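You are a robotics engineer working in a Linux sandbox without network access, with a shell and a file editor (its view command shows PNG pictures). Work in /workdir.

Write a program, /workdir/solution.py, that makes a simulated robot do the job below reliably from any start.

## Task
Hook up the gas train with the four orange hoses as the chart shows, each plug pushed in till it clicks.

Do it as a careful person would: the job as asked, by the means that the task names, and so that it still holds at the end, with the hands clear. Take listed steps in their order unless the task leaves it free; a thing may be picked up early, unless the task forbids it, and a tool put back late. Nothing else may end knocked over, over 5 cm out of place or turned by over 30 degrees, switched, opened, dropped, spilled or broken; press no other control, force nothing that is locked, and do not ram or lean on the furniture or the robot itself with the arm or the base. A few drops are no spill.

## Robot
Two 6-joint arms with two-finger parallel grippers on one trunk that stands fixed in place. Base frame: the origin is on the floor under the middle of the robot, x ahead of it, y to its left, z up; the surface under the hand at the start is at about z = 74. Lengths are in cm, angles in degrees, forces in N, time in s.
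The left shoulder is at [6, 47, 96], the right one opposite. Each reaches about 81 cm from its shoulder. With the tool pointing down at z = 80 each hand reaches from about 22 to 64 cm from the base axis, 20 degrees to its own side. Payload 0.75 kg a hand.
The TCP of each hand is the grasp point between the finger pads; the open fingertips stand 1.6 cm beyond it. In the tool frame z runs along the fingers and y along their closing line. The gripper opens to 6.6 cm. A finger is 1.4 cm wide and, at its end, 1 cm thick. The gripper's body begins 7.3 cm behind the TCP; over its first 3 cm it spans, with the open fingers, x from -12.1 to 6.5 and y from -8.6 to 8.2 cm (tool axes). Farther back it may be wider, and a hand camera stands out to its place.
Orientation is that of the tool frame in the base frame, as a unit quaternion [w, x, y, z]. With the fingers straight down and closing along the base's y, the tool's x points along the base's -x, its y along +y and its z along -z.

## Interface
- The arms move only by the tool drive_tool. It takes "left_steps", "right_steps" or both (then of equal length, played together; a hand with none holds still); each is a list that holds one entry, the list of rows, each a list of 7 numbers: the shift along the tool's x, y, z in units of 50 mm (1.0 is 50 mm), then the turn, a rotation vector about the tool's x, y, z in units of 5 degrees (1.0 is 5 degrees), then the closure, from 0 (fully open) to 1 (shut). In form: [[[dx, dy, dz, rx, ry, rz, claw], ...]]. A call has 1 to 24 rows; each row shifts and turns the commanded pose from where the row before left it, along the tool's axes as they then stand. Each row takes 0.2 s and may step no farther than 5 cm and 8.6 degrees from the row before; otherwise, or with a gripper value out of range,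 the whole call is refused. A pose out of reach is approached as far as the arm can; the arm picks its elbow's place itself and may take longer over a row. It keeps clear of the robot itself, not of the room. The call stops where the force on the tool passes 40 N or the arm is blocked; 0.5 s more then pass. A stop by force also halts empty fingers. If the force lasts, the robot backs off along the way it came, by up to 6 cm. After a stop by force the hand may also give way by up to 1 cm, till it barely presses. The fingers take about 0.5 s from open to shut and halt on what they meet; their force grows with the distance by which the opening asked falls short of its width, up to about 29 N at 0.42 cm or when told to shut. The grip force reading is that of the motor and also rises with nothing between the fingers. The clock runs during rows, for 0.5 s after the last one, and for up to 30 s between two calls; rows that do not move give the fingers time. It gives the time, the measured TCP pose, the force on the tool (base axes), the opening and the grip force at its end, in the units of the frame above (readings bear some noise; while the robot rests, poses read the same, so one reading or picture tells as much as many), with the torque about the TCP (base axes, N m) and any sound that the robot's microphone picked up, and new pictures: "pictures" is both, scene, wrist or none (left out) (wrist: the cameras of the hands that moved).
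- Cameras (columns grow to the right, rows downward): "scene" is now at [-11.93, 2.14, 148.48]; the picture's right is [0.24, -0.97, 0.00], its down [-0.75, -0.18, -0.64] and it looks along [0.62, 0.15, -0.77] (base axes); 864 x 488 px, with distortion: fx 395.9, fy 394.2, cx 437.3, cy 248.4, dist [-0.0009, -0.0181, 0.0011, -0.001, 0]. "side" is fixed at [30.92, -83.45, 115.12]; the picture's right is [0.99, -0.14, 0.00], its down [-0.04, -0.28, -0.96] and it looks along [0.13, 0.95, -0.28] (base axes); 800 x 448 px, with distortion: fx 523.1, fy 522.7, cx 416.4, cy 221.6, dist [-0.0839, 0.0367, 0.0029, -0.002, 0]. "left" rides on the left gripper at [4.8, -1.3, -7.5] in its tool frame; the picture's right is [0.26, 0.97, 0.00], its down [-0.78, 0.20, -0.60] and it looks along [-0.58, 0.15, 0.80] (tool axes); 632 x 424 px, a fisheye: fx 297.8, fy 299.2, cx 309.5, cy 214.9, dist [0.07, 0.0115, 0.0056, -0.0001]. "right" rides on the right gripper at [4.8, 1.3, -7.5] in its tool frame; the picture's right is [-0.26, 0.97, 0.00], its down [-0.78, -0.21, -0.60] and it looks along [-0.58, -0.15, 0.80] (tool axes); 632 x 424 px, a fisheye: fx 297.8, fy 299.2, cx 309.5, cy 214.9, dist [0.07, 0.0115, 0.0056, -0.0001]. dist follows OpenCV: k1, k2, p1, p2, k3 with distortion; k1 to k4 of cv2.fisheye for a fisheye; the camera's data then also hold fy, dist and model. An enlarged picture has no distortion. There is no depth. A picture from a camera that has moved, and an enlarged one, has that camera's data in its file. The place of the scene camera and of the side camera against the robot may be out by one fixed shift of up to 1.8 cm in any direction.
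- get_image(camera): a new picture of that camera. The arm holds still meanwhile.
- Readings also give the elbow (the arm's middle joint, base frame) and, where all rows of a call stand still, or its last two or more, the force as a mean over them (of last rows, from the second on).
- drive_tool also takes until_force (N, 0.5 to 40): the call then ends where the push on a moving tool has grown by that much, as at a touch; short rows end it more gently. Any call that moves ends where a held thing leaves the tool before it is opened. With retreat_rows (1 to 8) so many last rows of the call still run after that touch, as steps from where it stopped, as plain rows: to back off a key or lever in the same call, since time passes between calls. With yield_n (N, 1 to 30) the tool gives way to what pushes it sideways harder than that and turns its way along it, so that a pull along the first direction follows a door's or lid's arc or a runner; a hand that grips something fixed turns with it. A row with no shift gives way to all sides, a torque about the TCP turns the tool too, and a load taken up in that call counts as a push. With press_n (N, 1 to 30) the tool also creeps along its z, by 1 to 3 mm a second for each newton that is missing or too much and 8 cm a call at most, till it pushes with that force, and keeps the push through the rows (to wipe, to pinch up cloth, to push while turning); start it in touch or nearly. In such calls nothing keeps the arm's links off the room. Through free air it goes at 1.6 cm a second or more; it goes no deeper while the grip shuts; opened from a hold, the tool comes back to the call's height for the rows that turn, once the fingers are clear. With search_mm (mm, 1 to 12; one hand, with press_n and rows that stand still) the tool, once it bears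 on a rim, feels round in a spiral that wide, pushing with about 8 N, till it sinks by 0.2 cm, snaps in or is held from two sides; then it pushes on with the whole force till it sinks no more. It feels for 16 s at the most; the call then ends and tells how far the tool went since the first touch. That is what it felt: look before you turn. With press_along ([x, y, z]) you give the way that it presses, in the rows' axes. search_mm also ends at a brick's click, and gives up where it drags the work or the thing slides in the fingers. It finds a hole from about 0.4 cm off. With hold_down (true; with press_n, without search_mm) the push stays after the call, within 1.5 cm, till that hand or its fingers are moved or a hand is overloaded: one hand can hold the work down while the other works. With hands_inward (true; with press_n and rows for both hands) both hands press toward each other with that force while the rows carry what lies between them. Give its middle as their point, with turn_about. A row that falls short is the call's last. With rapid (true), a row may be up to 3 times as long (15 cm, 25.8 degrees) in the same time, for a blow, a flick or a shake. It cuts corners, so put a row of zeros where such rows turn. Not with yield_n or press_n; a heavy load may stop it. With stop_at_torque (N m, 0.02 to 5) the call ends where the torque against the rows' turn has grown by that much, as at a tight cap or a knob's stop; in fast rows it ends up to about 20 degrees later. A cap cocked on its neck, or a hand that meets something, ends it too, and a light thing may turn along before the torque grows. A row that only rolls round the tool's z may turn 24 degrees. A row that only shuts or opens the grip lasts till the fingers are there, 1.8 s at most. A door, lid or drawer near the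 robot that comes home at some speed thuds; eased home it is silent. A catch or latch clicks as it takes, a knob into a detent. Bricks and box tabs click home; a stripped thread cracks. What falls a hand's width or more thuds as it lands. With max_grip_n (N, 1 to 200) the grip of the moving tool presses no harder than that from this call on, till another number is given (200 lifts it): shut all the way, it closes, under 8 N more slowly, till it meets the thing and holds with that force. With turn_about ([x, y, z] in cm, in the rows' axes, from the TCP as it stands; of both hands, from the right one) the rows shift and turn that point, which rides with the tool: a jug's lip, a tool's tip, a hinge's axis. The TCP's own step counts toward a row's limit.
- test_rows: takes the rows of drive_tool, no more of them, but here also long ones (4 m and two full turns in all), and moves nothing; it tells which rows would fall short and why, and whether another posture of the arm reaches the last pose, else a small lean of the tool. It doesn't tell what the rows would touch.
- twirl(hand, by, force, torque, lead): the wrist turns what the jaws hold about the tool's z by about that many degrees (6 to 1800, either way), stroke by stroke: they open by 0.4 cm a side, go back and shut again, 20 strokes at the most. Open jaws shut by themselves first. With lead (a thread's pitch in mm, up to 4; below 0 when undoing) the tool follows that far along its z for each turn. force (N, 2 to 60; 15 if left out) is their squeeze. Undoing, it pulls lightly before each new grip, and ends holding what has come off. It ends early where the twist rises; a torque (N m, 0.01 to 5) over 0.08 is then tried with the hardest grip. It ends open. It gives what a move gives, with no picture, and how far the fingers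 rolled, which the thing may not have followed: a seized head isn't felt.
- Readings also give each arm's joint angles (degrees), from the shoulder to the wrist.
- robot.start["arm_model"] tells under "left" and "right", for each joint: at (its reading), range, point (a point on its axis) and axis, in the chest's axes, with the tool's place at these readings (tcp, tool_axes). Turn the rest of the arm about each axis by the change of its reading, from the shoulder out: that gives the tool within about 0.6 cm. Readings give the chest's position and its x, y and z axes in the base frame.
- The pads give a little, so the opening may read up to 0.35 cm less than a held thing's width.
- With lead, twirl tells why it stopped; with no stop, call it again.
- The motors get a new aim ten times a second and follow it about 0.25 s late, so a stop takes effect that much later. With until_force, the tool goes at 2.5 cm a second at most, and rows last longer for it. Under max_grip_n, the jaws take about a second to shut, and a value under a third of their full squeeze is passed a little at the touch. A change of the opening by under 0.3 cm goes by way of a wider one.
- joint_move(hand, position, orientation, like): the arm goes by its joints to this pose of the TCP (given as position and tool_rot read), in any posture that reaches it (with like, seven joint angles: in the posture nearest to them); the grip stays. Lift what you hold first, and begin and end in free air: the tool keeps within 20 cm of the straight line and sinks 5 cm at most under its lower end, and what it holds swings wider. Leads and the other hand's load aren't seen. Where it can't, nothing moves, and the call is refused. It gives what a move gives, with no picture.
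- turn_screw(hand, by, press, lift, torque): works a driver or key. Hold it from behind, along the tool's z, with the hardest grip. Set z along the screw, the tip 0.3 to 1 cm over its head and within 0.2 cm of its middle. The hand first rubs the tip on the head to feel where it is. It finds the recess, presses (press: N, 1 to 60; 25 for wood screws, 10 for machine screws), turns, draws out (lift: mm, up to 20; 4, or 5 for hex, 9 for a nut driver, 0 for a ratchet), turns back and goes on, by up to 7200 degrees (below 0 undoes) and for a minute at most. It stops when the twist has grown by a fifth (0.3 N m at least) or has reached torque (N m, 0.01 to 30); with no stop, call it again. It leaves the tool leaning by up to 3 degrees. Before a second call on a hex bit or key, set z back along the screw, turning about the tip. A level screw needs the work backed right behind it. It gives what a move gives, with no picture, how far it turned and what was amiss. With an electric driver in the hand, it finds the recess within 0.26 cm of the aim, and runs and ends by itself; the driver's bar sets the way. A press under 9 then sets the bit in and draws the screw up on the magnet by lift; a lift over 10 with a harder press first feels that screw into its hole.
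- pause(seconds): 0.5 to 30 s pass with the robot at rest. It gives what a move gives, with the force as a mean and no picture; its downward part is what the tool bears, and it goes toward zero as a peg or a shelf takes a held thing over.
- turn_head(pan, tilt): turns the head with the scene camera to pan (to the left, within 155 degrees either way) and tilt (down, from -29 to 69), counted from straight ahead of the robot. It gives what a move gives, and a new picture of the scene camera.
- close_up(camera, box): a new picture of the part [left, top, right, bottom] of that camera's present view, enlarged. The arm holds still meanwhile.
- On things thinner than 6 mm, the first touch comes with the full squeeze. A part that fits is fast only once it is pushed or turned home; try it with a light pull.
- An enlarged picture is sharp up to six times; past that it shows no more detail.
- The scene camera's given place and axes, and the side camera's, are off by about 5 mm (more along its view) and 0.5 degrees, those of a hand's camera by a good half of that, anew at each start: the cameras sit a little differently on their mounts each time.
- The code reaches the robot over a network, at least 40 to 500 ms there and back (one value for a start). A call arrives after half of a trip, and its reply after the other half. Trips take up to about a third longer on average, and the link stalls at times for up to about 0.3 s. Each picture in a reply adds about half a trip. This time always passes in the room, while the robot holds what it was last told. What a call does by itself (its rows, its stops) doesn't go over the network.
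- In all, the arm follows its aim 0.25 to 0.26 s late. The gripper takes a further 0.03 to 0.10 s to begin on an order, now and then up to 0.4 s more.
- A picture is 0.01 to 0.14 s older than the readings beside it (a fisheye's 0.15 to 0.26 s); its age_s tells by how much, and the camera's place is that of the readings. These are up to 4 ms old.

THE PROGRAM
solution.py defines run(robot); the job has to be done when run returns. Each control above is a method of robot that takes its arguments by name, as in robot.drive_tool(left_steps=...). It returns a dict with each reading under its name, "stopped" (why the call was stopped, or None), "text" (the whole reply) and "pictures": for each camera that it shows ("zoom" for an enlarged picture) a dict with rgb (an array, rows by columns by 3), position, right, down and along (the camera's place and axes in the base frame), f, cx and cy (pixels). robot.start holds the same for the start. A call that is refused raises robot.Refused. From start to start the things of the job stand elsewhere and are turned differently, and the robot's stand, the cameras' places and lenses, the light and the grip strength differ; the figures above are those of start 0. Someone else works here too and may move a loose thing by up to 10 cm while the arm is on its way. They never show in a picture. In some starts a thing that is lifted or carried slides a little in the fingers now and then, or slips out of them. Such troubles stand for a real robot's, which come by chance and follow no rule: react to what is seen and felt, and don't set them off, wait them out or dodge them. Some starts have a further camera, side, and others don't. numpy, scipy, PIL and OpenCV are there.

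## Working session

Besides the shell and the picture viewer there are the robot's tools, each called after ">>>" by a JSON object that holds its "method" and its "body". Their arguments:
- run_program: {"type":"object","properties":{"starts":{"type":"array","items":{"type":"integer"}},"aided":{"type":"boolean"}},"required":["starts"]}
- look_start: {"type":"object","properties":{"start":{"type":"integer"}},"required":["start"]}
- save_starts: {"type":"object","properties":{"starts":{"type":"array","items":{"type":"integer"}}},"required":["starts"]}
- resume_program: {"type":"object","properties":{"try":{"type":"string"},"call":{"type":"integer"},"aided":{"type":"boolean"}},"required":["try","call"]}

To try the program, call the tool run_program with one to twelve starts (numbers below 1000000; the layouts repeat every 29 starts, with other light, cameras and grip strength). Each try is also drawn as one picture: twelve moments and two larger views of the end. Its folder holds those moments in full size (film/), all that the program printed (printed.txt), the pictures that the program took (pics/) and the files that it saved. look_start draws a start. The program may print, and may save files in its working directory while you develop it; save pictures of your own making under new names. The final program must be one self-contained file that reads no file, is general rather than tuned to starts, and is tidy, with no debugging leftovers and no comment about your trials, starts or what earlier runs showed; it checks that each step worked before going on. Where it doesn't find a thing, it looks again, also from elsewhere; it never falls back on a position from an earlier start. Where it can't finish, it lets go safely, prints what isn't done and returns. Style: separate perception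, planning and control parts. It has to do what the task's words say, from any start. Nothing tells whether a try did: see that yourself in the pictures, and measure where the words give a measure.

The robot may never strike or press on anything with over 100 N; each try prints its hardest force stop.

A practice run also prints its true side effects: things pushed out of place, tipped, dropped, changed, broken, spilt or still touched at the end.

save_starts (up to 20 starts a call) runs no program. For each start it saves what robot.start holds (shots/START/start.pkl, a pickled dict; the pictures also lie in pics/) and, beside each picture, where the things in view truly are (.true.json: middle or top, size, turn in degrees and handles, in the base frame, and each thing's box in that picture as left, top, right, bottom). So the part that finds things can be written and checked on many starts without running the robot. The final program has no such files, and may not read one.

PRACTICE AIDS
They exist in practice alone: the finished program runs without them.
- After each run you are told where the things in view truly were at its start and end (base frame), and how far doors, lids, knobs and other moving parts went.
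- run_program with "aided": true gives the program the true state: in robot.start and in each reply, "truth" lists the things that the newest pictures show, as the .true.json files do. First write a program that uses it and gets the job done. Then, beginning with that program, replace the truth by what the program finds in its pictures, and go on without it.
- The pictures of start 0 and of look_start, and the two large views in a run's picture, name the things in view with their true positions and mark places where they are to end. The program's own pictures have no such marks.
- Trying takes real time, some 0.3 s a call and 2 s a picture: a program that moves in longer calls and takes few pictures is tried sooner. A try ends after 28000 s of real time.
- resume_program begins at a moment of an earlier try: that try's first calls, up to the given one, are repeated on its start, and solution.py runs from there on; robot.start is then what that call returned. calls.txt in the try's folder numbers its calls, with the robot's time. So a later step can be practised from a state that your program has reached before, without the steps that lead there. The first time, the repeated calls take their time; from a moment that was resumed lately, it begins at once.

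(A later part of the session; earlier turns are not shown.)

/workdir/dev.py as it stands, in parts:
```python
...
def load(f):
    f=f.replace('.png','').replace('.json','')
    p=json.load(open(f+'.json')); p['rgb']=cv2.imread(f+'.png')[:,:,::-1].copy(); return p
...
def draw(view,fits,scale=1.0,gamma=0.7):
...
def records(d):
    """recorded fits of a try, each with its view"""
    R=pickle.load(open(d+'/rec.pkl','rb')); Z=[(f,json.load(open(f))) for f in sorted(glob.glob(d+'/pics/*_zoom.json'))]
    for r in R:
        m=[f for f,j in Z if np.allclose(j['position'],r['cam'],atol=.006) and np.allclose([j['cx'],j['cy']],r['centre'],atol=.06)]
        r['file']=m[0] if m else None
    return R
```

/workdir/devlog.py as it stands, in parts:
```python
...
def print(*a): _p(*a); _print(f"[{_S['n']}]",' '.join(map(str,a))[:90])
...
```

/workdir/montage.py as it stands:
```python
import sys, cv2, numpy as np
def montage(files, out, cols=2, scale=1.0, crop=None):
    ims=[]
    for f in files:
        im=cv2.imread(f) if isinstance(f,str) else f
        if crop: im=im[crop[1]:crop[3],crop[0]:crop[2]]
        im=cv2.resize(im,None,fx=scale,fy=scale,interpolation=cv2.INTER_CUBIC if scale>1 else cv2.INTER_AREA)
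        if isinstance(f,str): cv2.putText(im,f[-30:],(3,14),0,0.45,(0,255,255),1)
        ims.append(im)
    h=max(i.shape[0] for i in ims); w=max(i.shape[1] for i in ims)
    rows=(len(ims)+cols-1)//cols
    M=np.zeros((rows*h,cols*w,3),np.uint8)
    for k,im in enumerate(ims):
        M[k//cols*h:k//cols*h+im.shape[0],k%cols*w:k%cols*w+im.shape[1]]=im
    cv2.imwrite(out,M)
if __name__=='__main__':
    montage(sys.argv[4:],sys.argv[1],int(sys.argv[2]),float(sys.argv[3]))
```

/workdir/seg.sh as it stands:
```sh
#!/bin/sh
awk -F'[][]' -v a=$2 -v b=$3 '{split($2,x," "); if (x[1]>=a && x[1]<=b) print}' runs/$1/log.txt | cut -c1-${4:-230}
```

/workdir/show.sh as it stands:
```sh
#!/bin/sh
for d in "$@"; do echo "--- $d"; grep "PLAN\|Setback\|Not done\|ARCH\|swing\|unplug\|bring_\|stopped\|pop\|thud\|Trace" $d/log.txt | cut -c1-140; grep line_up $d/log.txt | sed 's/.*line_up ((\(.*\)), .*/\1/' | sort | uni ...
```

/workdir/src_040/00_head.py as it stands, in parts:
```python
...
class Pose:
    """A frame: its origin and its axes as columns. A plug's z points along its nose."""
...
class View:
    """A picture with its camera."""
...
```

View /workdir/v/b.png

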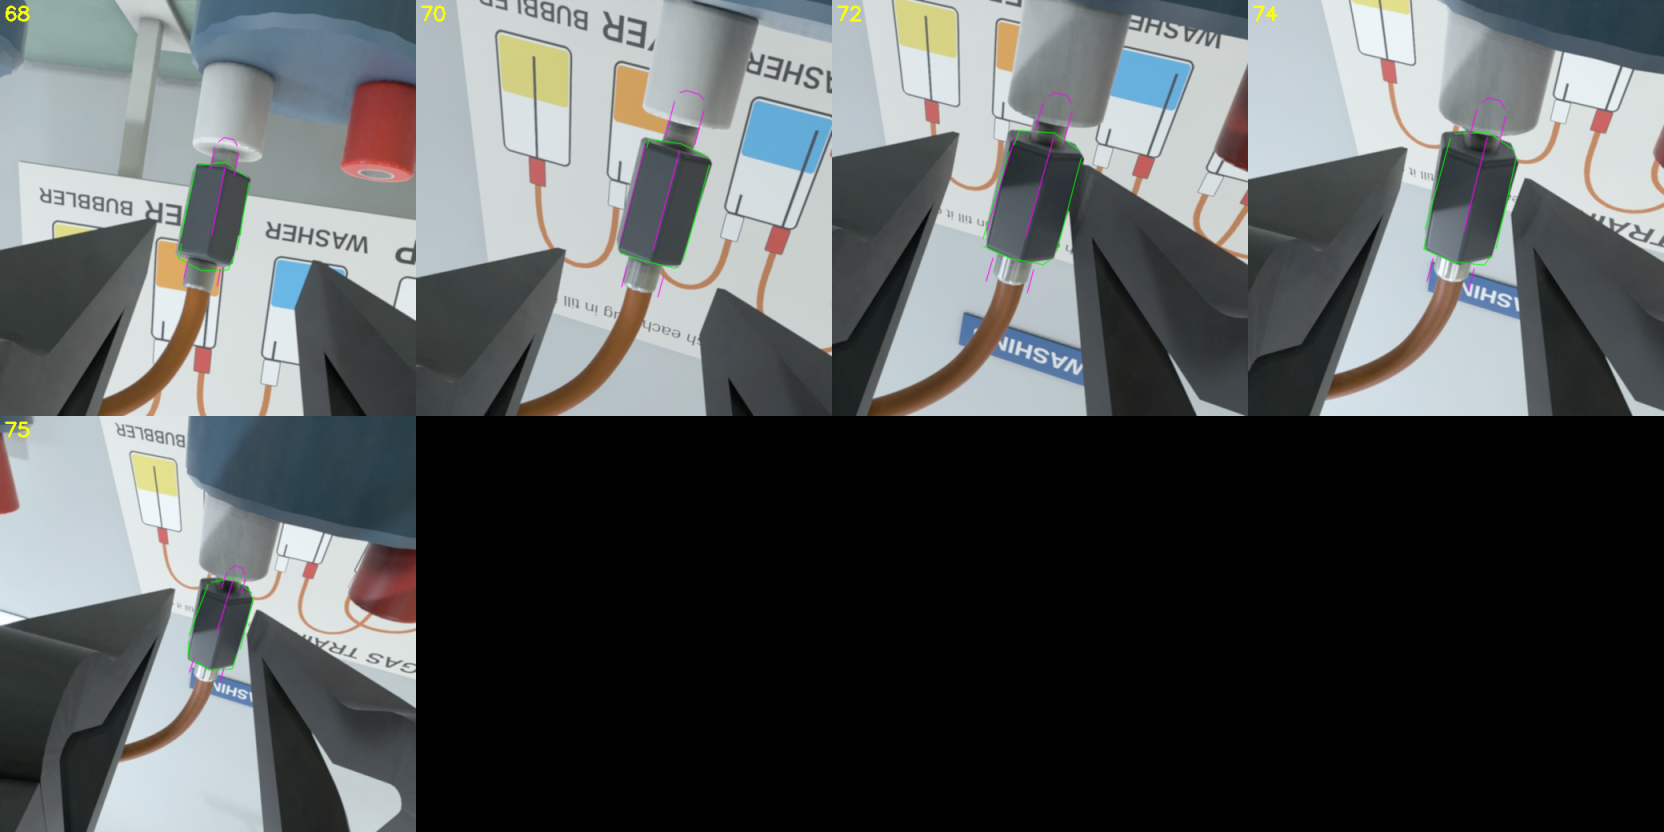

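View /workdir/v/a.png

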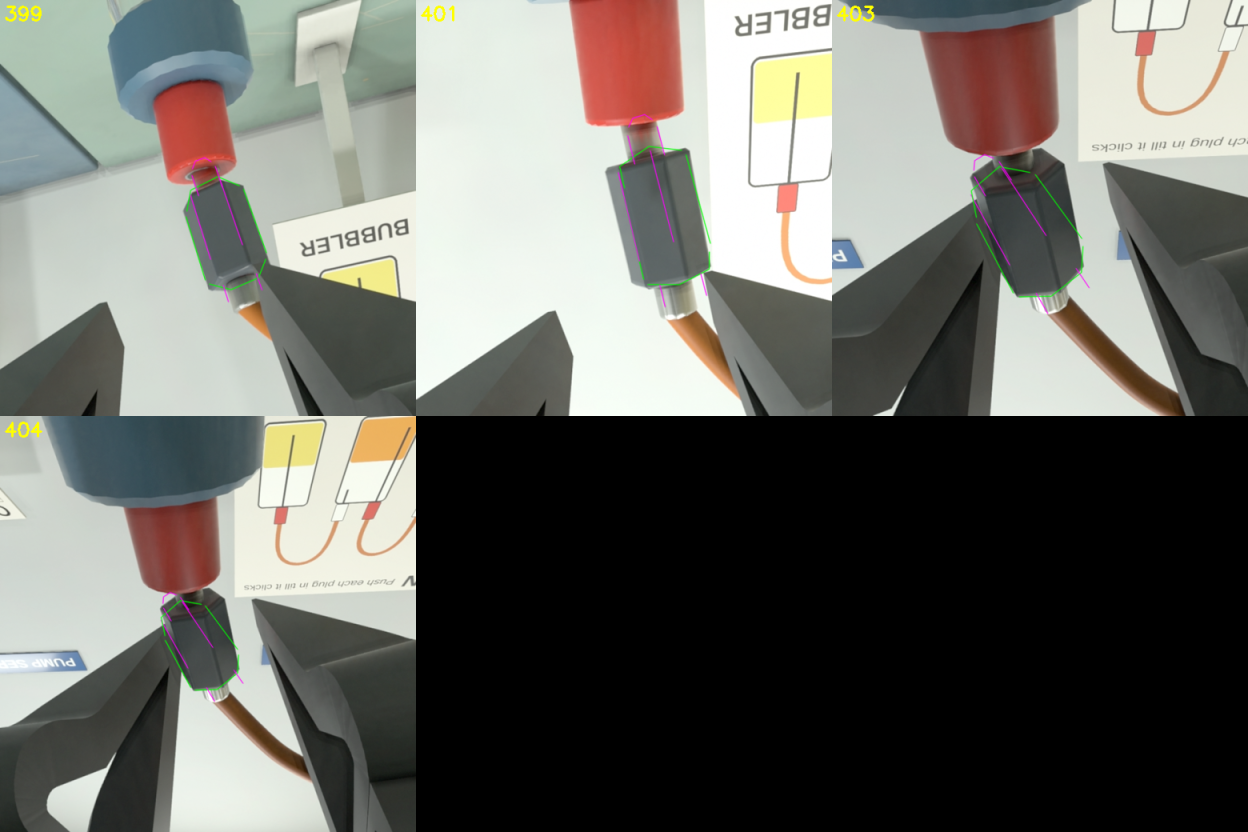

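```bash
cd /workdir && for s in 245 217; do tail -n 6 runs/041_start$s/log.txt | cut -c1-200; ls -la --time-style=full-iso runs/041_start$s/log.txt runs/041_start$s/solution.py; done; ls -la --time-style=full-iso runs/041_start216/log.txt runs/041_start252/log.txt; ./show.sh runs/041_start245 runs/041_start217 runs/041_start216 | grep -v "could not be gripped"
```

```text
[944  2159s] == plug_in [0, 5]
[945  2161s]     l [46.35 26.35 95.26] F[ 4 -4 -3] w1.37 q[ 43   6 122 -80  40 109] 
[946  2163s]     l [46.57 25.95 95.54] F[ 0 -1 -1] w1.37 q[ 43   6 122 -82  38 111] 
[947  2163s] PlugFinder locate [46.98 25.82 94.51] [-0.22 -0.01 -0.97] s0.63 d[-0.02 -0.04 -0.09] 
[947  2163s] PortFinder find [50.69 26.28 89.62] [0.   0.04 1.  ] s0.72 d[-0.13 -0.08  0.03] 
[947  2163s] sight nose(ahead,left,up) [-4.29 -0.14  2.51] tilt [-12.   3.] held [0.08 0.16 0.25] [-9. -1.]
-rw-r--r-- 1 agent agent 115086 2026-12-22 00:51:08.171579205 +0000 runs/041_start245/log.txt
-rw-r--r-- 1 agent agent  99367 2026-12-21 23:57:55.443302596 +0000 runs/041_start245/solution.py
[978  2169s] == push_home [np.float64(0.4612328811399792)]
[979  2173s]     r [51.72 -9.82 93.08] F[-5 -4  2] w1.39 q[ 51  29  94 -85  37 104] 
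[980  2174s]     r [51.77 -9.8  93.07] F[-4 -2  5] w1.39 q[ 51  29  94 -85  37 104] 
[981  2176s]     r [51.76 -9.76 93.05] F[-3 -3  8] w1.39 q[ 51  30  94 -85  37 104] 
[982  2177s]     r [51.79 -9.81 93.1 ] F[ 2  2 -3] w1.39 q[ 51  29  94 -84  37 102] 
[983  2180s]     r [51.61 -9.64 94.06] F[-4 -5  0] w1.39 q[ 51  28  94 -84  37 103] 
-rw-r--r-- 1 agent agent 126743 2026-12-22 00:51:05.907579127 +0000 runs/041_start217/log.txt
-rw-r--r-- 1 agent agent  99367 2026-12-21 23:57:54.572367842 +0000 runs/041_start217/solution.py
-rw-r--r-- 1 agent agent 97589 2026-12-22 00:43:59.699564438 +0000 runs/041_start216/log.txt
-rw-r--r-- 1 agent agent 69419 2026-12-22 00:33:00.515541720 +0000 runs/041_start252/log.txt
--- runs/041_start245
[  3     5s] PLAN (4, 5) left heading -10 arch -132.0 pinch [35.55 -4.79 74.37] long 23.5 hd 114 tip 0 lean 0 open 2.8 cpu 4.0
[ 56   136s] Setback: forced loose
[108   292s] Setback: the plug could not be lined up with the white port of the washer
[118   318s] PLAN (1, 3) left heading -5 arch -130.0 pinch [ 31.83 -15.07  74.37] long 23.5 hd 87 tip 0 lean 0 open 2.8 cpu 4.9
[176   464s] Setback: forced loose
[262   653s] Setback: the plug has slid in the fingers
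[272   679s] PLAN (1, 3) right heading 20 arch 132.0 pinch [31.93 12.09 74.37] long 23.5 hd -91 tip 0 lean 0 open 2.8 cpu 3.5
[321   803s] Setback: forced loose
[425  1031s] ARCH 129
[487  1157s] Setback: the plug has slid in the fingers
[496  1176s] ARCH 126
[496  1176s] == swing_forward [3, 'left', 0, 10]
[515  1226s] ARCH 135
[546  1288s]     l [49.29 17.06 88.73] F[-2  1  1] w0.0 q[ 51  31  96 -69  53 110] ['stopped in row 1 (left hand): the held thing left the t
[546  1288s] Setback: stopped in row 1 (left hand): the held thing left the tool; the commanded pose is now the measured one
[601  1407s] PLAN (4, 5) right heading 10 arch 132.0 pinch [39.17 16.44 74.37] long 24.5 hd -101 tip 0 lean 13 open 1.9 cpu 2.3
[659  1535s] ARCH 111
[659  1535s] == swing_forward [5, 'right', -15, 10]
[678  1578s] ARCH 105
[678  1578s] == swing_forward [5, 'right', -25, 25]
[701  1631s] ARCH 138
[741  1719s] PLAN (6, 7) right heading 0 arch 125.0 pinch [36.13 12.42 74.37] long 23.5 hd -81 tip 0 lean 0 open 2.8 cpu 3.5
[787  1827s] Setback: forced loose
[836  1926s] ARCH 120
[871  2002s] PLAN (0, 2) left heading 5 arch -120.0 pinch [42.88  1.95 74.37] long 25.5 hd 104 tip 0 lean -26 open 1.9 cpu 2.0
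[921  2113s] Setback: forced loose
      2 0.0, 0.0;     14 0.22, 0.0;      1 0.22, 0.15;      3 0.44, 0.0;
--- runs/041_start217
[  3     5s] PLAN (0, 2) right heading 20 arch 132.0 pinch [37.02  4.57 74.37] long 22.5 hd -85 tip 0 lean 0 open 2.0 cpu 2.9
[ 51   119s] Setback: forced loose
[105   232s] ARCH 162
[133   305s] Setback: forced loose
[424   980s] Setback: the plug did not go into the blue port of the gas in
[433   996s] ARCH 162
[433   996s] == swing_forward [2, 'right', 25, 5]
[451  1039s] ARCH 141
[492  1122s] PLAN (1, 3) right heading 10 arch 132.0 pinch [40.69 15.55 74.37] long 23.5 hd -106 tip 0 lean 13 open 2.7 cpu 2.0
[553  1255s] ARCH 114
[580  1322s] Setback: forced slid
[589  1341s] ARCH 114
[589  1341s] == swing_forward [3, 'right', -10, 15]
[608  1387s] ARCH 144
[641  1458s] PLAN (4, 5) right heading 5 arch 130.0 pinch [43.04  0.04 74.37] long 18.5 hd -105 tip 0 lean 13 open 2.8 cpu 2.7
[667  1515s]     r [35.16 -5.93 87.72] F[ 0 -1  0] w1.39 q[ 76  38  98 -81  70 103] ['stopped in row 5 (left hand): the held thing left the 
[667  1515s] Setback: stopped in row 5 (left hand): the held thing left the tool; the commanded pose is now the measured one
[668  1516s]     r [35.2  -5.87 87.78] F[0 0 0] w2.7 q[ 76  38  98 -81  70 104] ['heard: thud']
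[677  1532s] PLAN (4, 5) right heading 5 arch 130.0 pinch [ 29.85 -12.1   74.37] long 23.5 hd -84 tip 30 lean 0 open 2.8 cpu 0.9
[737  1660s] Setback: forced loose
[881  1951s] Setback: the plug did not go into the red port of the dryer
[891  1975s] PLAN (4, 5) right heading 5 arch 130.0 pinch [27.94 -2.   74.37] long 17.5 hd -67 tip 0 lean -8 open 2.8 cpu 2.5
[951  2100s] ARCH 126
      2 -0.22, 0.0;      2 0.0, 0.0;      2 0.11, 0.0;      2 0.22, -0.15;     14 0.22, 0.0;      2 0.22, 0.15;      2 0.33, 0.0;      2 0.44, -0.15;      3 0.44, 0.0;      2 0.44, 0.15;      2 0.66, 0.0;
--- runs/041_start216
[  3     5s] PLAN (4, 5) left heading -15 arch -132.0 pinch [34.46 -4.62 74.37] long 23.5 hd 114 tip 0 lean 0 open 2.8 cpu 4.0
[ 59   131s] Setback: forced loose
[173   430s] Setback: the plug could not be lined up with the white port of the washer
[184   457s] PLAN (4, 5) right heading 10 arch 132.0 pinch [28.2   2.54 74.37] long 22.5 hd -75 tip 0 lean -8 open 2.8 cpu 2.6
[231   562s] Setback: forced loose
[276   655s] ARCH 129
[311   731s] PLAN (1, 3) left heading 0 arch -125.0 pinch [40.06 -3.   74.37] long 22.5 hd 84 tip 0 lean -8 open 2.8 cpu 2.5
[381   867s] ARCH -150
[404   927s] Setback: forced slid
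[413   948s] ARCH -150
[413   948s] == swing_forward [1, 'left', -10, 0]
[432   986s] ARCH -141
[475  1069s] PLAN (6, 7) right heading 0 arch 125.0 pinch [42.06 23.62 74.37] long 23.5 hd -78 tip 0 lean 13 open 2.8 cpu 2.3
[522  1166s] Setback: forced loose
[567  1250s] ARCH 162
[610  1344s] PLAN (0, 2) left heading 5 arch -120.0 pinch [32.97  5.28 74.37] long 22.5 hd -43 tip 0 lean 8 open 2.8 cpu 0.6
[663  1451s] Setback: forced loose
[707  1530s] ARCH -81
[707  1530s] == swing_forward [0, 'left', 40, -5]
[729  1577s] ARCH -84
[729  1577s] == swing_forward [0, 'left', 40, -5]
[755  1633s] ARCH -153
[781  1688s] Setback: forced loose
     14 0.22, 0.0;      4 0.44, 0.0;
```

```bash
cd /workdir && ./seg.sh 041_start245 515 546 190 | grep -v PortFinder; echo; ./seg.sh 041_start217 654 668 190
```

```text
[515  1226s] OPEN [0, 1, 4, 5, 6, 7]
[515  1226s] == finish_link [3, 1]
[515  1226s] ARCH 135
[515  1226s] == catch_plug [15]
[515  1226s] == spot_hanging_plug [15]
[516  1232s]     l [29.66 13.55 87.51] F[0 3 2] w6.59 q[ 77  28 105 -55  74 116] 
[517  1233s]     l [31.13 12.64 86.03] F[-2  6  2] w6.59 q[ 76  31 102 -57  72 116] 
[518  1233s] PlugFinder find [41.31 16.05 81.36] [ 0.04  0.09 -0.99] s0.66 d[ 1.76 -1.43  0.69] 
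[518  1233s] == take_plug [15]
[519  1238s]     l [37.51 14.09 84.58] F[-1 -2  3] w5.0 q[ 68  34 104 -69  66 124] 
[520  1238s] PlugFinder find [41.35 16.11 81.59] [ 0.05  0.09 -0.99] s0.70 d[0.05 0.06 0.23] 
[521  1243s]     l [40.95 15.9  82.36] F[ 0 -2  2] w5.0 q[ 64  38 106 -79  63 134] 
[522  1243s] PlugFinder find [41.51 16.16 81.71] [ 0.01  0.08 -1.  ] s0.65 d[0.16 0.05 0.12] 
[522  1243s] == grip_plug []
[523  1248s]     l [40.95 15.95 82.26] F[ 0 -2  2] w1.56 q[ 64  38 106 -79  63 134] 
[524  1248s] PlugFinder locate [41.64 16.03 81.65] [-0.02  0.05 -1.  ] s0.54 d[ 0.12 -0.14  0.05] 
[524  1248s] == plug_in [1, 15]
[525  1253s]     l [46.   16.59 93.88] F[-2  0 -4] w1.56 q[ 57  25 100 -73  62 112] 
[526  1254s]     l [46.73 16.5  94.94] F[-1  0 -4] w1.56 q[ 56  24 100 -74  61 113] 
[527  1254s] PlugFinder locate [47.51 16.58 94.34] [ 0.05  0.03 -1.  ] s0.55 d[ 0.08  0.03 -0.  ] 
[527  1254s] sight nose(ahead,left,up) [-3.47  0.35  2.59] tilt [3. 2.] held [ 0.37  0.15 -0.12] [-2.  2.]
[528  1260s]     l [49.84 17.08 95.15] F[-4  4  0] w1.56 q[ 52  25  96 -72  56 110] 
[529  1260s] PlugFinder locate [50.59 17.12 94.53] [ 0.03 -0.04 -1.  ] s0.57 d[-0.01  0.01  0.01] 
[529  1260s] sight nose(ahead,left,up) [-0.43 -0.14  2.77] tilt [ 1. -1.] held [ 0.37  0.15 -0.13] [-1.  2.]
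[530  1264s]     l [50.23 17.15 93.21] F[-5  5  2] w1.56 q[ 51  27  96 -72  55 110] 
[531  1267s]     l [50.19 17.26 93.22] F[-4  4  1] w1.56 q[ 51  27  96 -72  55 110] 
[532  1267s] PlugFinder locate [51.08 17.39 92.55] [ 0.01 -0.06 -1.  ] s0.51 d[ 0.15  0.08 -0.02] 
[532  1267s] sight nose(ahead,left,up) [-0.02  0.08  0.79] tilt [ 1. -0.] held [ 0.42  0.13 -0.12] [-0.  2.]
[533  1272s]     l [50.39 17.21 92.99] F[-4  4  1] w1.56 q[ 51  28  96 -72  55 110] 
[534  1272s] PlugFinder locate [51.23 17.32 92.32] [ 0.01 -0.03 -1.  ] s0.53 d[ 0.05  0.03 -0.02] 
[534  1272s] sight nose(ahead,left,up) [ 0.17 -0.01  0.55] tilt [ 2. -0.] held [ 0.43  0.13 -0.12] [1. 2.]
[534  1272s] line_up ((0.22, 0.0), np.float64(0.5461375955973305))
[534  1272s] == push_home [np.float64(0.5461375955973305)]
[535  1276s]     l [50.51 17.24 92.31] F[-3  4  2] w1.56 q[ 51  28  95 -72  55 110] 
[536  1277s]     l [50.57 17.21 92.02] F[-1  2  5] w1.55 q[ 51  29  95 -72  55 110] 
[537  1278s]     l [50.53 17.22 91.84] F[-2  3  6] w1.55 q[ 51  29  95 -72  55 110] 
[538  1280s]     l [50.52 17.2  91.79] F[-1  3  8] w1.55 q[ 51  29  95 -72  55 110] 
[539  1281s]     l [50.49 17.17 91.73] F[-1  2 10] w1.55 q[ 51  29  95 -72  55 110] 
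[540  1282s]     l [50.51 17.17 91.7 ] F[ 0  1 12] w1.55 q[ 51  29  95 -72  55 110] 
[541  1283s]     l [50.44 17.19 91.49] F[ 0 -2 13] w1.47 q[ 50  29  95 -71  54 110] 
[542  1284s]     l [50.42 17.16 91.43] F[ 1  0 15] w1.4 q[ 51  29  95 -71  54 110] 
[543  1285s]     l [50.4  17.12 91.36] F[ 1 -1 18] w1.41 q[ 51  29  95 -71  54 110] 
[544  1286s]     l [50.38 17.11 91.32] F[ 2 -2 20] w1.4 q[ 51  29  95 -71  54 110] 
[545  1288s]     l [50.27 17.13 90.66] F[ 4 -4 15] w1.46 q[ 50  30  95 -71  54 110] 
[546  1288s]     l [49.29 17.06 88.73] F[-2  1  1] w0.0 q[ 51  31  96 -69  53 110] ['stopped in row 1 (left hand): the held thing left the tool; the commanded pose is now the measured one']
[546  1288s] Setback: stopped in row 1 (left hand): the held thing left the tool; the commanded pose is now the measured one
[546  1288s] == recover [1]

[654  1482s]     l [44.    0.02 76.11] F[-3  4  2] w2.78 q[ 54  59  52 -10  59 -47] 
[655  1483s]     l [44.    0.02 76.11] F[-4  7  3] w2.79 q[ 54  59  52 -10  59 -47] 
[656  1485s]     l [44.08 -0.19 76.15] F[-1  0  2] w0.45 q[ 54  59  52 -10  59 -47] 
[657  1486s]     l [43.31  0.65 79.03] F[ 7 -9 -2] w0.39 q[ 54  54  55  -9  61 -48] 
[657  1486s] == hand_over []
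[658  1492s]     l [30.58  5.92 99.29] F[ 3 -6  0] w0.37 q[61  9 95 -5 52  6] 
[659  1494s]     l [ 29.12   7.22 100.96] F[ 3 -6  0] w0.37 q[ 62   3 100  -8  50  16] 
[659  1494s] == catch_plug [5]
[659  1494s] == spot_hanging_plug [5]
[660  1499s]     r [25.17 -3.81 91.68] F[ 0 -6  1] w6.59 q[ 90  33  99 -76  79 111] 
[661  1501s]     r [26.47 -2.34 90.66] F[-1 -7  1] w6.59 q[ 88  36  95 -77  78 110] 
[662  1501s] PlugFinder find [35.7  -6.06 87.07] [ 0.17 -0.48 -0.86] s0.60 d[-2.31 -2.56 -1.93] 
[662  1501s] == take_plug [5]
[663  1506s]     r [30.84 -5.21 89.04] F[0 2 0] w5.02 q[ 82  36 100 -80  74 108] 
[664  1506s] PlugFinder find [35.58 -5.92 86.98] [ 0.16 -0.47 -0.87] s0.56 d[-0.12  0.15 -0.09] 
[665  1510s]     r [35.09 -5.95 87.76] F[-2 -7  2] w5.02 q[ 76  38  98 -81  70 104] 
[666  1510s] PlugFinder find [35.46 -5.8  87.01] [ 0.18 -0.48 -0.86] s0.54 d[-0.12  0.11  0.03] 
[666  1510s] == grip_plug []
[667  1515s]     r [35.16 -5.93 87.72] F[ 0 -1  0] w1.39 q[ 76  38  98 -81  70 103] ['stopped in row 5 (left hand): the held thing left the tool; the commanded pose is now the measured one']
[667  1515s] Setback: stopped in row 5 (left hand): the held thing left the tool; the commanded pose is now the measured one
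[667  1515s] == recover [1]
[668  1516s]     r [35.2  -5.87 87.78] F[0 0 0] w2.7 q[ 76  38  98 -81  70 104] ['heard: thud']
```

```bash
cd /workdir; ./seg.sh 041_start217 255 424 170 | grep "sight\|line_up\|grip_plug" | awk 'NR<4 || /line_up/{print prev; print} {prev=$0}' | cut -c1-130 | head -32; echo; ./seg.sh 041_start217 745 881 170 | grep "sight\|line_up" | awk '/line_up/{print prev} {prev=$0}' | cut -c1-130; echo; for f in runs/040*/log.txt runs/036*/log.txt runs/041*/log.txt; do grep -B1 "== hand_over" $f | grep -o " w[0-9.]*"; done | sort | uniq -c | tr '\n' ' '
```

```text
[269   654s] == grip_plug []
[269   654s] == grip_plug []
[278   675s] sight nose(ahead,left,up) [-4.33 -0.39  2.48] tilt [-2.  5.] held [-0.91  0.13 -0.05] [ 3. -1.]
[278   675s] sight nose(ahead,left,up) [-4.33 -0.39  2.48] tilt [-2.  5.] held [-0.91  0.13 -0.05] [ 3. -1.]
[280   682s] sight nose(ahead,left,up) [-0.71 -0.17  2.76] tilt [-1.  0.] held [-0.95  0.12 -0.08] [ 2. -2.]
[285   695s] sight nose(ahead,left,up) [0.17 0.05 0.52] tilt [0. 1.] held [-0.99  0.11 -0.05] [ 1. -2.]
[285   695s] line_up ((0.22, 0.0), np.float64(0.521501241691293))
[295   715s] sight nose(ahead,left,up) [0.41 0.04 0.61] tilt [-0.  1.] held [-1.    0.12 -0.03] [ 0. -3.]
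[295   715s] line_up ((0.44, 0.0), np.float64(0.6144542692324012))
[306   736s] sight nose(ahead,left,up) [-0.03 -0.01  0.42] tilt [-2.  1.] held [-0.95  0.12 -0.02] [-1. -2.]
[306   736s] line_up ((0.0, 0.0), np.float64(0.42045025629319893))
[318   762s] sight nose(ahead,left,up) [0.28 0.04 0.67] tilt [-1.  1.] held [-0.94  0.12 -0.01] [-0. -2.]
[318   762s] line_up ((0.22, 0.15), np.float64(0.674219007730359))
[327   780s] sight nose(ahead,left,up) [ 0.23 -0.22  0.62] tilt [-2.  1.] held [-0.97  0.13 -0.01] [-1. -2.]
[327   780s] line_up ((0.22, -0.15), np.float64(0.6206348452885742))
[335   796s] sight nose(ahead,left,up) [0.58 0.01 0.52] tilt [-3.  2.] held [-0.94  0.09  0.01] [-1. -2.]
[335   796s] line_up ((0.66, 0.0), np.float64(0.518372691907833))
[351   831s] sight nose(ahead,left,up) [-0.18  0.05  0.55] tilt [1. 1.] held [-0.81  0.11  0.02] [-4. -2.]
[351   831s] line_up ((-0.22, 0.0), np.float64(0.5482247049704589))
[359   847s] sight nose(ahead,left,up) [0.28 0.02 0.33] tilt [1. 1.] held [-0.8   0.11  0.02] [-4. -2.]
[359   847s] line_up ((0.33, 0.0), np.float64(0.32556116604568996))
[373   880s] sight nose(ahead,left,up) [0.37 0.18 0.33] tilt [2. 1.] held [-0.82  0.12  0.02] [-3. -1.]
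[373   880s] line_up ((0.44, 0.15), np.float64(0.3321324298129838))
[385   906s] sight nose(ahead,left,up) [ 0.49 -0.18  0.58] tilt [2. 1.] held [-0.79  0.12  0.02] [-3. -2.]
[385   906s] line_up ((0.44, -0.15), np.float64(0.5798184660374709))
[409   946s] sight nose(ahead,left,up) [ 0.15 -0.05  0.56] tilt [2. 2.] held [-0.81  0.12  0.01] [-3. -2.]
[409   946s] line_up ((0.11, 0.0), np.float64(0.5624164043692219))
[419   970s] sight nose(ahead,left,up) [0.28 0.06 0.42] tilt [1. 3.] held [-0.78  0.11  0.03] [-4. -2.]
[419   970s] line_up ((0.22, 0.0), np.float64(0.4160650941993358))

[770  1730s] sight nose(ahead,left,up) [ 0.25 -0.07  0.62] tilt [ 1. -0.] held [-0.49  0.13  0.28] [-4.  4.]
[778  1746s] sight nose(ahead,left,up) [ 0.46 -0.01  0.62] tilt [ 2. -0.] held [-0.51  0.13  0.29] [-3.  3.]
[786  1762s] sight nose(ahead,left,up) [-0.01 -0.09  0.58] tilt [ 2. -1.] held [-0.49  0.13  0.3 ] [-3.  3.]
[796  1783s] sight nose(ahead,left,up) [0.23 0.07 0.47] tilt [-2. -3.] held [-0.45  0.13  0.32] [-7.  5.]
[804  1798s] sight nose(ahead,left,up) [ 0.21 -0.13  0.54] tilt [-1. -2.] held [-0.47  0.14  0.32] [-5.  4.]
[812  1814s] sight nose(ahead,left,up) [0.69 0.04 0.74] tilt [ 1. -2.] held [-0.48  0.12  0.3 ] [-4.  3.]
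[829  1847s] sight nose(ahead,left,up) [-0.24  0.    0.52] tilt [-1. -3.] held [-0.46  0.14  0.31] [-5.  4.]
[839  1867s] sight nose(ahead,left,up) [0.24 0.07 0.61] tilt [-1. -3.] held [-0.48  0.12  0.3 ] [-5.  4.]
[847  1883s] sight nose(ahead,left,up) [0.4  0.2  0.56] tilt [-0. -4.] held [-0.5   0.14  0.31] [-4.  4.]
[855  1898s] sight nose(ahead,left,up) [ 0.49 -0.17  0.67] tilt [-0. -3.] held [-0.5   0.13  0.31] [-4.  4.]
[868  1926s] sight nose(ahead,left,up) [0.18 0.06 0.63] tilt [-2. -4.] held [-0.49  0.11  0.31] [-5.  3.]
[876  1941s] sight nose(ahead,left,up) [0.22 0.   0.49] tilt [-1. -4.] held [-0.48  0.11  0.3 ] [-5.  3.]

      1  w0.39       1  w0.48       3  w0.49       1  w0.5      12  w0.51       8  w0.52      15  w0.53      21  w0.54      13  w0.55      11  w0.56       6  w0.57       6  w0.58       5  w0.59       2  w0.6       1  w0.61 
```

```bash
cd /workdir && rm -f v/a.png; python3 - <<'EOF'
from dev import *
out=[]
for run,ns in (('041_start217',(265,267,269,271,285,295,335,351)),('041_start217',(752,754,756,770,778,812))):
    R=records('runs/'+run)
    for n in sorted({r['n'] for r in R if r['file']}):
        if n in ns or (262<n<272) or (748<n<758):
            rs=[r for r in R if r['n']==n]
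            im=draw(View(load(rs[0]['file'])),[(plug_outline if r['cls']=='PlugFinder' else port_outline, r['res'] and Pose(*r['res'][:2])) for r in rs])
            k=520/max(im.shape[:2]); im=cv2.resize(im,None,fx=k,fy=k,interpolation=cv2.INTER_AREA)
            cv2.putText(im,str(n),(5,25),0,0.8,(0,255,255),2); out.append(im)
print(len(out))
montage(out[:15],'v/a.png',5,0.7)
EOF
./seg.sh 041_start217 258 279 170
```

```text
25
[258   628s]     l [ 28.01  42.94 103.69] F[2 0 2] w2.69 q[ 10 -25 119   0  87  11] 
[260   629s] OPEN [1, 3, 4, 5, 6, 7]
[260   629s] == plug_in_anew [0]
[261   635s]     l [43.28 15.9  95.34] F[-2  6  0] w2.69 q[ 57  14 112 -79  48 112] 
[262   636s]     l [44.76 15.55 94.41] F[-3  4  1] w2.69 q[ 56  17 110 -80  46 112] 
[263   636s] PlugFinder find [51.57 15.64 91.51] [ 0.47 -0.04 -0.88] s0.56 d[-0.11  0.38  0.34] 
[263   636s] == take_plug [0]
[264   643s]     l [46.77 15.54 92.55] F[-1  0  3] w2.69 q[  56   32  114 -118   70  154] 
[265   643s] PlugFinder find [52.28 15.7  91.37] [ 0.45 -0.06 -0.89] s0.50 d[ 0.72  0.07 -0.14] 
[266   648s]     l [51.29 15.73 91.5 ] F[-4  3  3] w2.69 q[  51   36  108 -122   66  153] 
[267   648s] PlugFinder find [52.28 15.79 91.62] [ 0.52 -0.04 -0.85] s0.40 d[-0.01  0.09  0.24] 
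[268   654s]     l [51.72 15.89 92.13] F[-3  3  2] w2.69 q[  50   36  107 -123   67  153] 
[269   654s] PlugFinder find [52.62 15.87 91.7 ] [ 0.42 -0.04 -0.91] s0.39 d[0.34 0.08 0.08] 
[269   654s] == grip_plug []
[270   659s]     l [51.75 15.81 92.14] F[-4  4  2] w1.39 q[  50   37  107 -124   67  153] 
[271   659s] PlugFinder locate [52.12 15.77 91.51] [ 0.57 -0.03 -0.82] s0.43 d[-0.54 -0.02 -0.2 ] 
[272   666s]     l [51.76 15.77 92.15] F[-4  3 -1] w1.39 q[  50   37  107 -124   67  153] 
[273   667s]     l [51.77 15.76 92.31] F[-4  3 -3] w1.39 q[  50   37  107 -124   68  153] 
[274   668s]     l [51.81 15.48 93.1 ] F[-1  0 -4] w1.37 q[  50   36  107 -125   69  153] 
[275   670s]     l [51.88 15.34 94.5 ] F[ 2 -2 -4] w1.37 q[  50   34  107 -124   67  150] 
[275   670s] == plug_in [0, 0]
[276   674s]     l [47.55 15.83 94.48] F[ 0  1 -4] w1.37 q[ 51  19 104 -69  43  99] 
[277   675s]     l [48.06 14.97 95.6 ] F[-1  1 -2] w1.37 q[ 51  18 102 -70  42  99] 
[278   675s] PlugFinder locate [47.46 14.83 94.96] [-0.13  0.03 -0.99] s0.54 d[-0.54 -0.12  0.09] 
[278   675s] PortFinder find [51.67 15.24 90.05] [-0.    0.07  1.  ] s0.72 d[-0.01 -0.02  0.07] 
[278   675s] sight nose(ahead,left,up) [-4.33 -0.39  2.48] tilt [-2.  5.] held [-0.91  0.13 -0.05] [ 3. -1.]
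[279   682s]     l [51.58 15.63 95.86] F[-5  4  1] w1.37 q[ 46  20 101 -77  36 107] 
```

View /workdir/v/a.png

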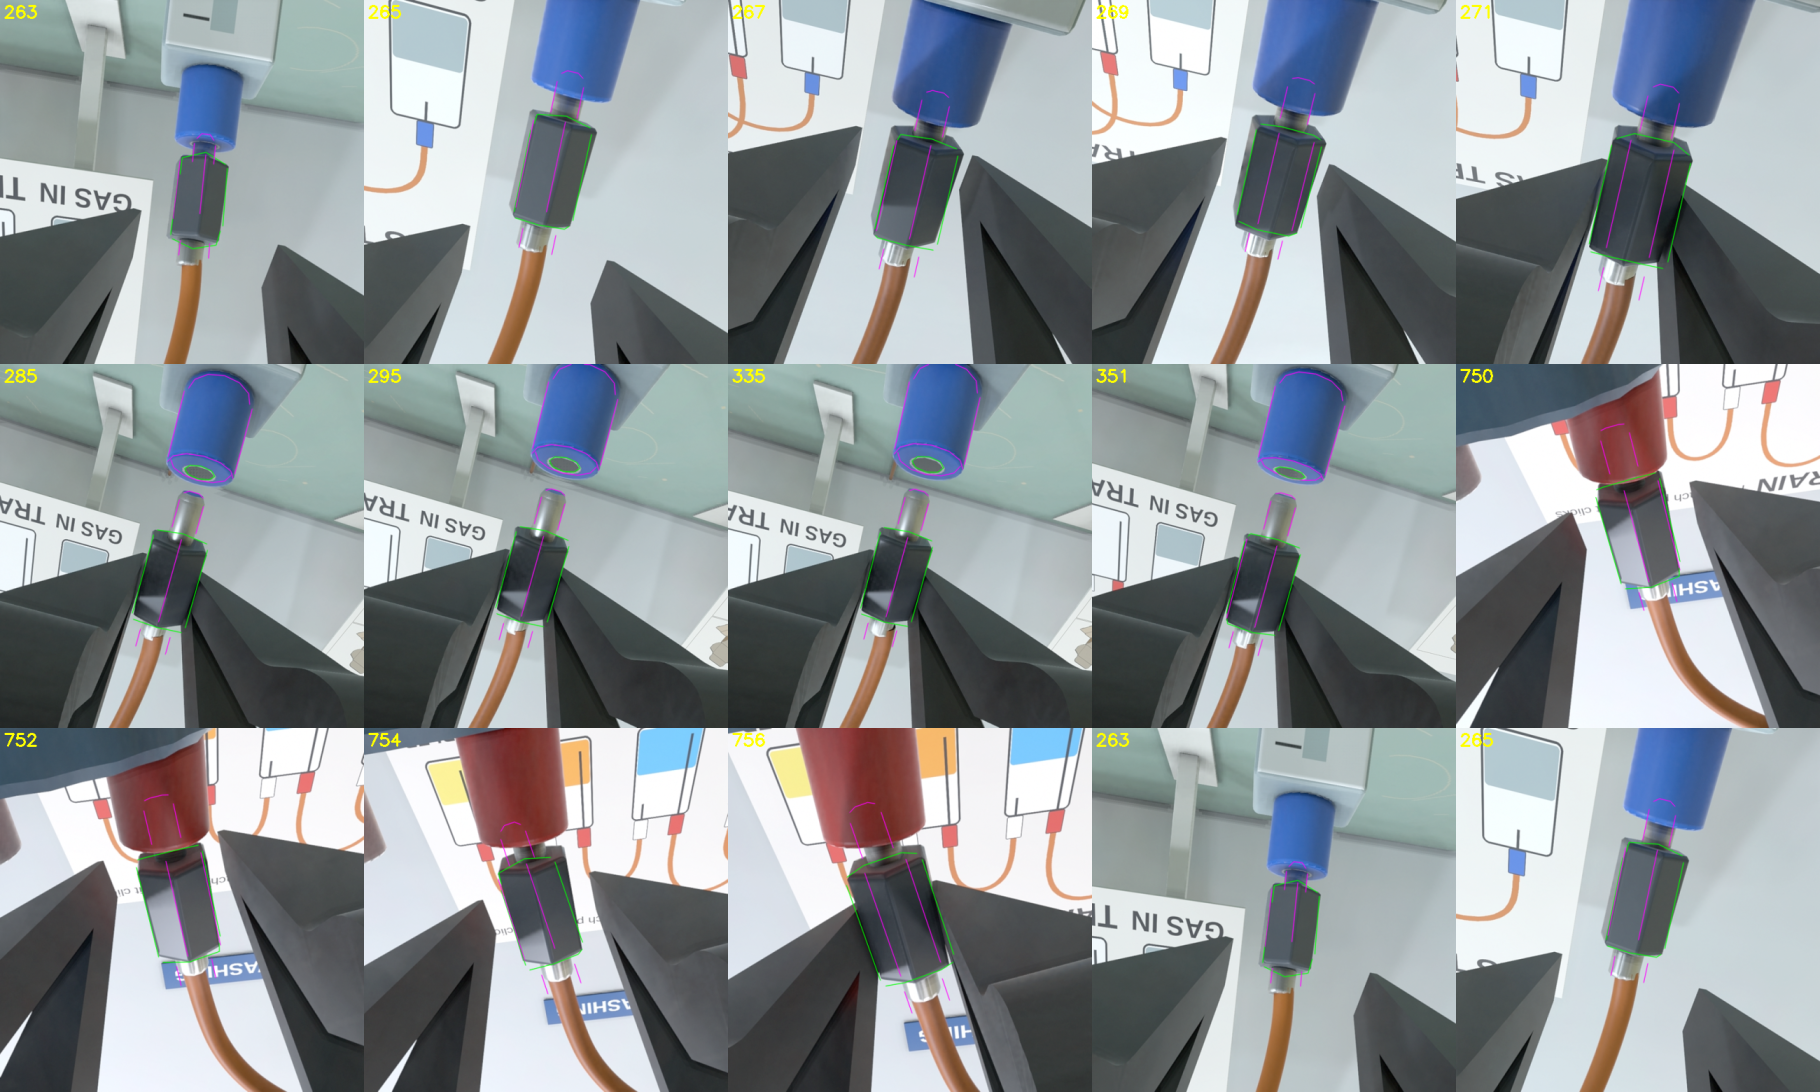

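```bash
cd /workdir && cat dev.py | head -60; cat t_hloc2.py | head -50; grep -h -A12 "== swing_forward" runs/040*/log.txt | grep "PlugFinder find" | cut -c1-100 | head -30
```

```text
import glob, json, pickle, sys, time
for _f in sorted(glob.glob('/workdir/src/*.py')): exec(compile(open(_f).read(),_f,'exec'))
np.set_printoptions(precision=2,suppress=True,linewidth=200)
from montage import montage
def load(f):
    f=f.replace('.png','').replace('.json','')
    p=json.load(open(f+'.json')); p['rgb']=cv2.imread(f+'.png')[:,:,::-1].copy(); return p
def true_plugs(s):
    T={}
    for f in glob.glob(f'/workdir/shots/{s%29}/pics/*.true.json'):
        for t in json.load(open(f))['things']:
            if t['name']=='hose plug': T[tuple(t['centre'])]=t
    return list(T.values())
def draw(view,fits,scale=1.0,gamma=0.7):
    im=(255*(view.rgb[:,:,::-1]/255.)**gamma).astype(np.uint8); im=cv2.resize(im,None,fx=scale,fy=scale,interpolation=cv2.INTER_CUBIC)
    for outline,f in fits:
        if f is None: continue
        eye=(f.axes.T@(view.pose.point-f.point))[None]
        for ends,w,_,rnd,dark in outline(eye):
            P=view.project(ends[0]@f.axes.T+f.point); w=np.broadcast_to(w,(1,len(P)))[0]
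            for (a,b),k in zip(P,w):
                if k>0: cv2.line(im,tuple(np.round(((a+.5)*scale-.5)*16).astype(int)),tuple(np.round(((b+.5)*scale-.5)*16).astype(int)),(0,255,0) if dark>0 else (255,0,255),1,cv2.LINE_AA,4)
    return im
def records(d):
    """recorded fits of a try, each with its view"""
    R=pickle.load(open(d+'/rec.pkl','rb')); Z=[(f,json.load(open(f))) for f in sorted(glob.glob(d+'/pics/*_zoom.json'))]
    for r in R:
        m=[f for f,j in Z if np.allclose(j['position'],r['cam'],atol=.006) and np.allclose([j['cx'],j['cy']],r['centre'],atol=.06)]
        r['file']=m[0] if m else None
    return R
from dev import *
def tool(r,h):
    p,q,w=r['tools'][h]; return Pose(p,Rotation.from_quat(np.roll(q,-1)).as_matrix())
out={}
for d in sys.argv[2:]:
    groups=[];prev=None
    for r in records(d):
        if r['cls']=='PlugFinder':
            if r['fn']=='locate':
                if prev!='locate': groups.append([])
                groups[-1].append(r)
            prev=r['fn']
    for g in groups:
        h=min(HANDS,key=lambda h:np.linalg.norm(np.array(g[0]['tools'][h][0])-g[0]['guess'][0]))
        rows=[]
        for r in g[:12]:
            if not r['file']: continue
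            F=PlugFinder(View(load(r['file']))); G=Pose(*r['guess']); ray=unit(G.point-F.view.pose.point)
            T=GRIPPED_PLUG.inverse()@tool(r,h).inverse()
            fits=[r['res'] and Pose(*r['res'])]+[F.refine(G.shifted(s*ray).rolled(k),1.0) for s,k in ((-0.5,20),(-0.5,-20),(0.5,20),(0.5,-20),(-0.5,0),(0.5,0))]
            rows.append((r['n'],[f and np.r_[(T@f).point,np.degrees((T@f).axis[:2]),heading_of((T@f).axes[:,0])%60,f.score] for f in fits]))
        out[(d,g[0]['n'])]=rows
    pickle.dump(out,open(sys.argv[1],'wb'))
[235   536s] PlugFinder find [51.64  6.94 91.01] [-0.06 -0.04 -1.  ] s0.49 d[ 0.27 -0.03 -0.35] 
[237   541s] PlugFinder find [51.56  7.07 91.02] [-0.03 -0.03 -1.  ] s0.53 d[-0.08  0.12  0.  ] 
[239   546s] PlugFinder find [51.72  7.22 91.  ] [-0.03 -0.05 -1.  ] s0.49 d[ 0.16  0.16 -0.01] 
[351   790s] PlugFinder find [52.73 24.18 92.02] [ 0.03  0.02 -1.  ] s0.46 d[ 0.75 -0.22  0.51] 
[353   795s] PlugFinder find [52.71 24.34 91.8 ] [ 0.    0.01 -1.  ] s0.51 d[-0.02  0.16 -0.22] 
[355   800s] PlugFinder find [52.58 24.39 91.55] [ 0.02  0.02 -1.  ] s0.45 d[-0.12  0.06 -0.25] 
[151   369s] PlugFinder find [52.13 17.75 90.27] [ 0.18  0.14 -0.97] s0.42 d[-0.32 -0.21 -0.35] 
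[153   373s] PlugFinder find [52.46 17.88 90.2 ] [ 0.34  0.25 -0.9 ] s0.44 d[ 0.33  0.14 -0.08] 
[155   378s] PlugFinder find [53.1  18.25 90.72] [ 0.2   0.15 -0.97] s0.43 d[0.64 0.36 0.52] 
[157   385s] PlugFinder find [52.63 17.88 90.46] [ 0.25  0.21 -0.95] s0.46 d[-0.47 -0.37 -0.26] 
[ 69   156s] PlugFinder find [53.01  1.14 91.44] [-0.04  0.04 -1.  ] s0.48 d[0.91 1.2  0.64] 
[ 71   161s] PlugFinder find [53.18  1.13 91.35] [ 0.02  0.03 -1.  ] s0.52 d[ 0.17 -0.01 -0.08] 
[ 73   166s] PlugFinder find [53.17  0.95 91.32] [ 0.15 -0.01 -0.99] s0.45 d[-0.01 -0.18 -0.03] 
[174   371s] PlugFinder find [52.51 21.8  91.78] [ 0.04  0.11 -0.99] s0.41 d[-0.24 -0.18  0.04] 
[176   375s] PlugFinder find [52.56 21.62 91.78] [ 0.06  0.1  -0.99] s0.45 d[ 0.05 -0.18 -0.  ] 
[178   380s] PlugFinder find [52.76 21.55 91.77] [ 0.08  0.16 -0.98] s0.47 d[ 0.2  -0.07 -0.01] 
[369   785s] PlugFinder find [ 52.37 -25.16  90.8 ] [-0.02 -0.05 -1.  ] s0.45 d[ 0.49 -0.03 -0.25] 
[371   790s] PlugFinder find [ 52.34 -25.18  90.79] [-0.02 -0.07 -1.  ] s0.51 d[-0.02 -0.02 -0.01] 
[373   795s] PlugFinder find [ 52.53 -25.37  90.9 ] [ 0.02 -0.12 -0.99] s0.49 d[ 0.19 -0.19  0.11] 
[375   800s] PlugFinder find [ 52.47 -25.26  90.91] [ 0.   -0.08 -1.  ] s0.51 d[-0.06  0.11  0.01] 
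[ 70   170s] PlugFinder find [42.6   8.52 91.17] [-0.05 -0.04 -1.  ] s0.49 d[0.88 0.69 0.37] 
[ 72   175s] PlugFinder find [42.76  8.5  91.07] [-0.01 -0.   -1.  ] s0.49 d[ 0.17 -0.02 -0.09] 
[ 74   180s] PlugFinder find [42.75  8.39 91.02] [ 0.02  0.01 -1.  ] s0.46 d[-0.01 -0.11 -0.05] 
[ 76   186s] PlugFinder find [42.7   8.35 91.02] [-0.11 -0.09 -0.99] s0.48 d[-0.05 -0.04 -0.  ] 
[ 78   191s] PlugFinder find [42.82  8.43 91.06] [ 0.06  0.04 -1.  ] s0.49 d[0.12 0.08 0.04] 
[190   460s] PlugFinder find [42.63  0.47 91.09] [ 0.09  0.03 -1.  ] s0.44 d[ 0.99  0.4  -0.17] 
[192   464s] PlugFinder find [41.98  0.36 91.19] [ 0.07 -0.03 -1.  ] s0.53 d[-0.65 -0.11  0.1 ] 
[194   469s] PlugFinder find [42.31  0.18 91.26] [ 0.13 -0.08 -0.99] s0.53 d[ 0.33 -0.18  0.07] 
[294   717s] PlugFinder find [ 41.54 -11.91  90.81] [ 0.18  0.11 -0.98] s0.42 d[-0.14 -0.   -0.38] 
[296   724s] PlugFinder find [ 41.88 -12.06  90.65] [-0.16 -0.06 -0.99] s0.56 d[ 0.34 -0.15 -0.16] 
```

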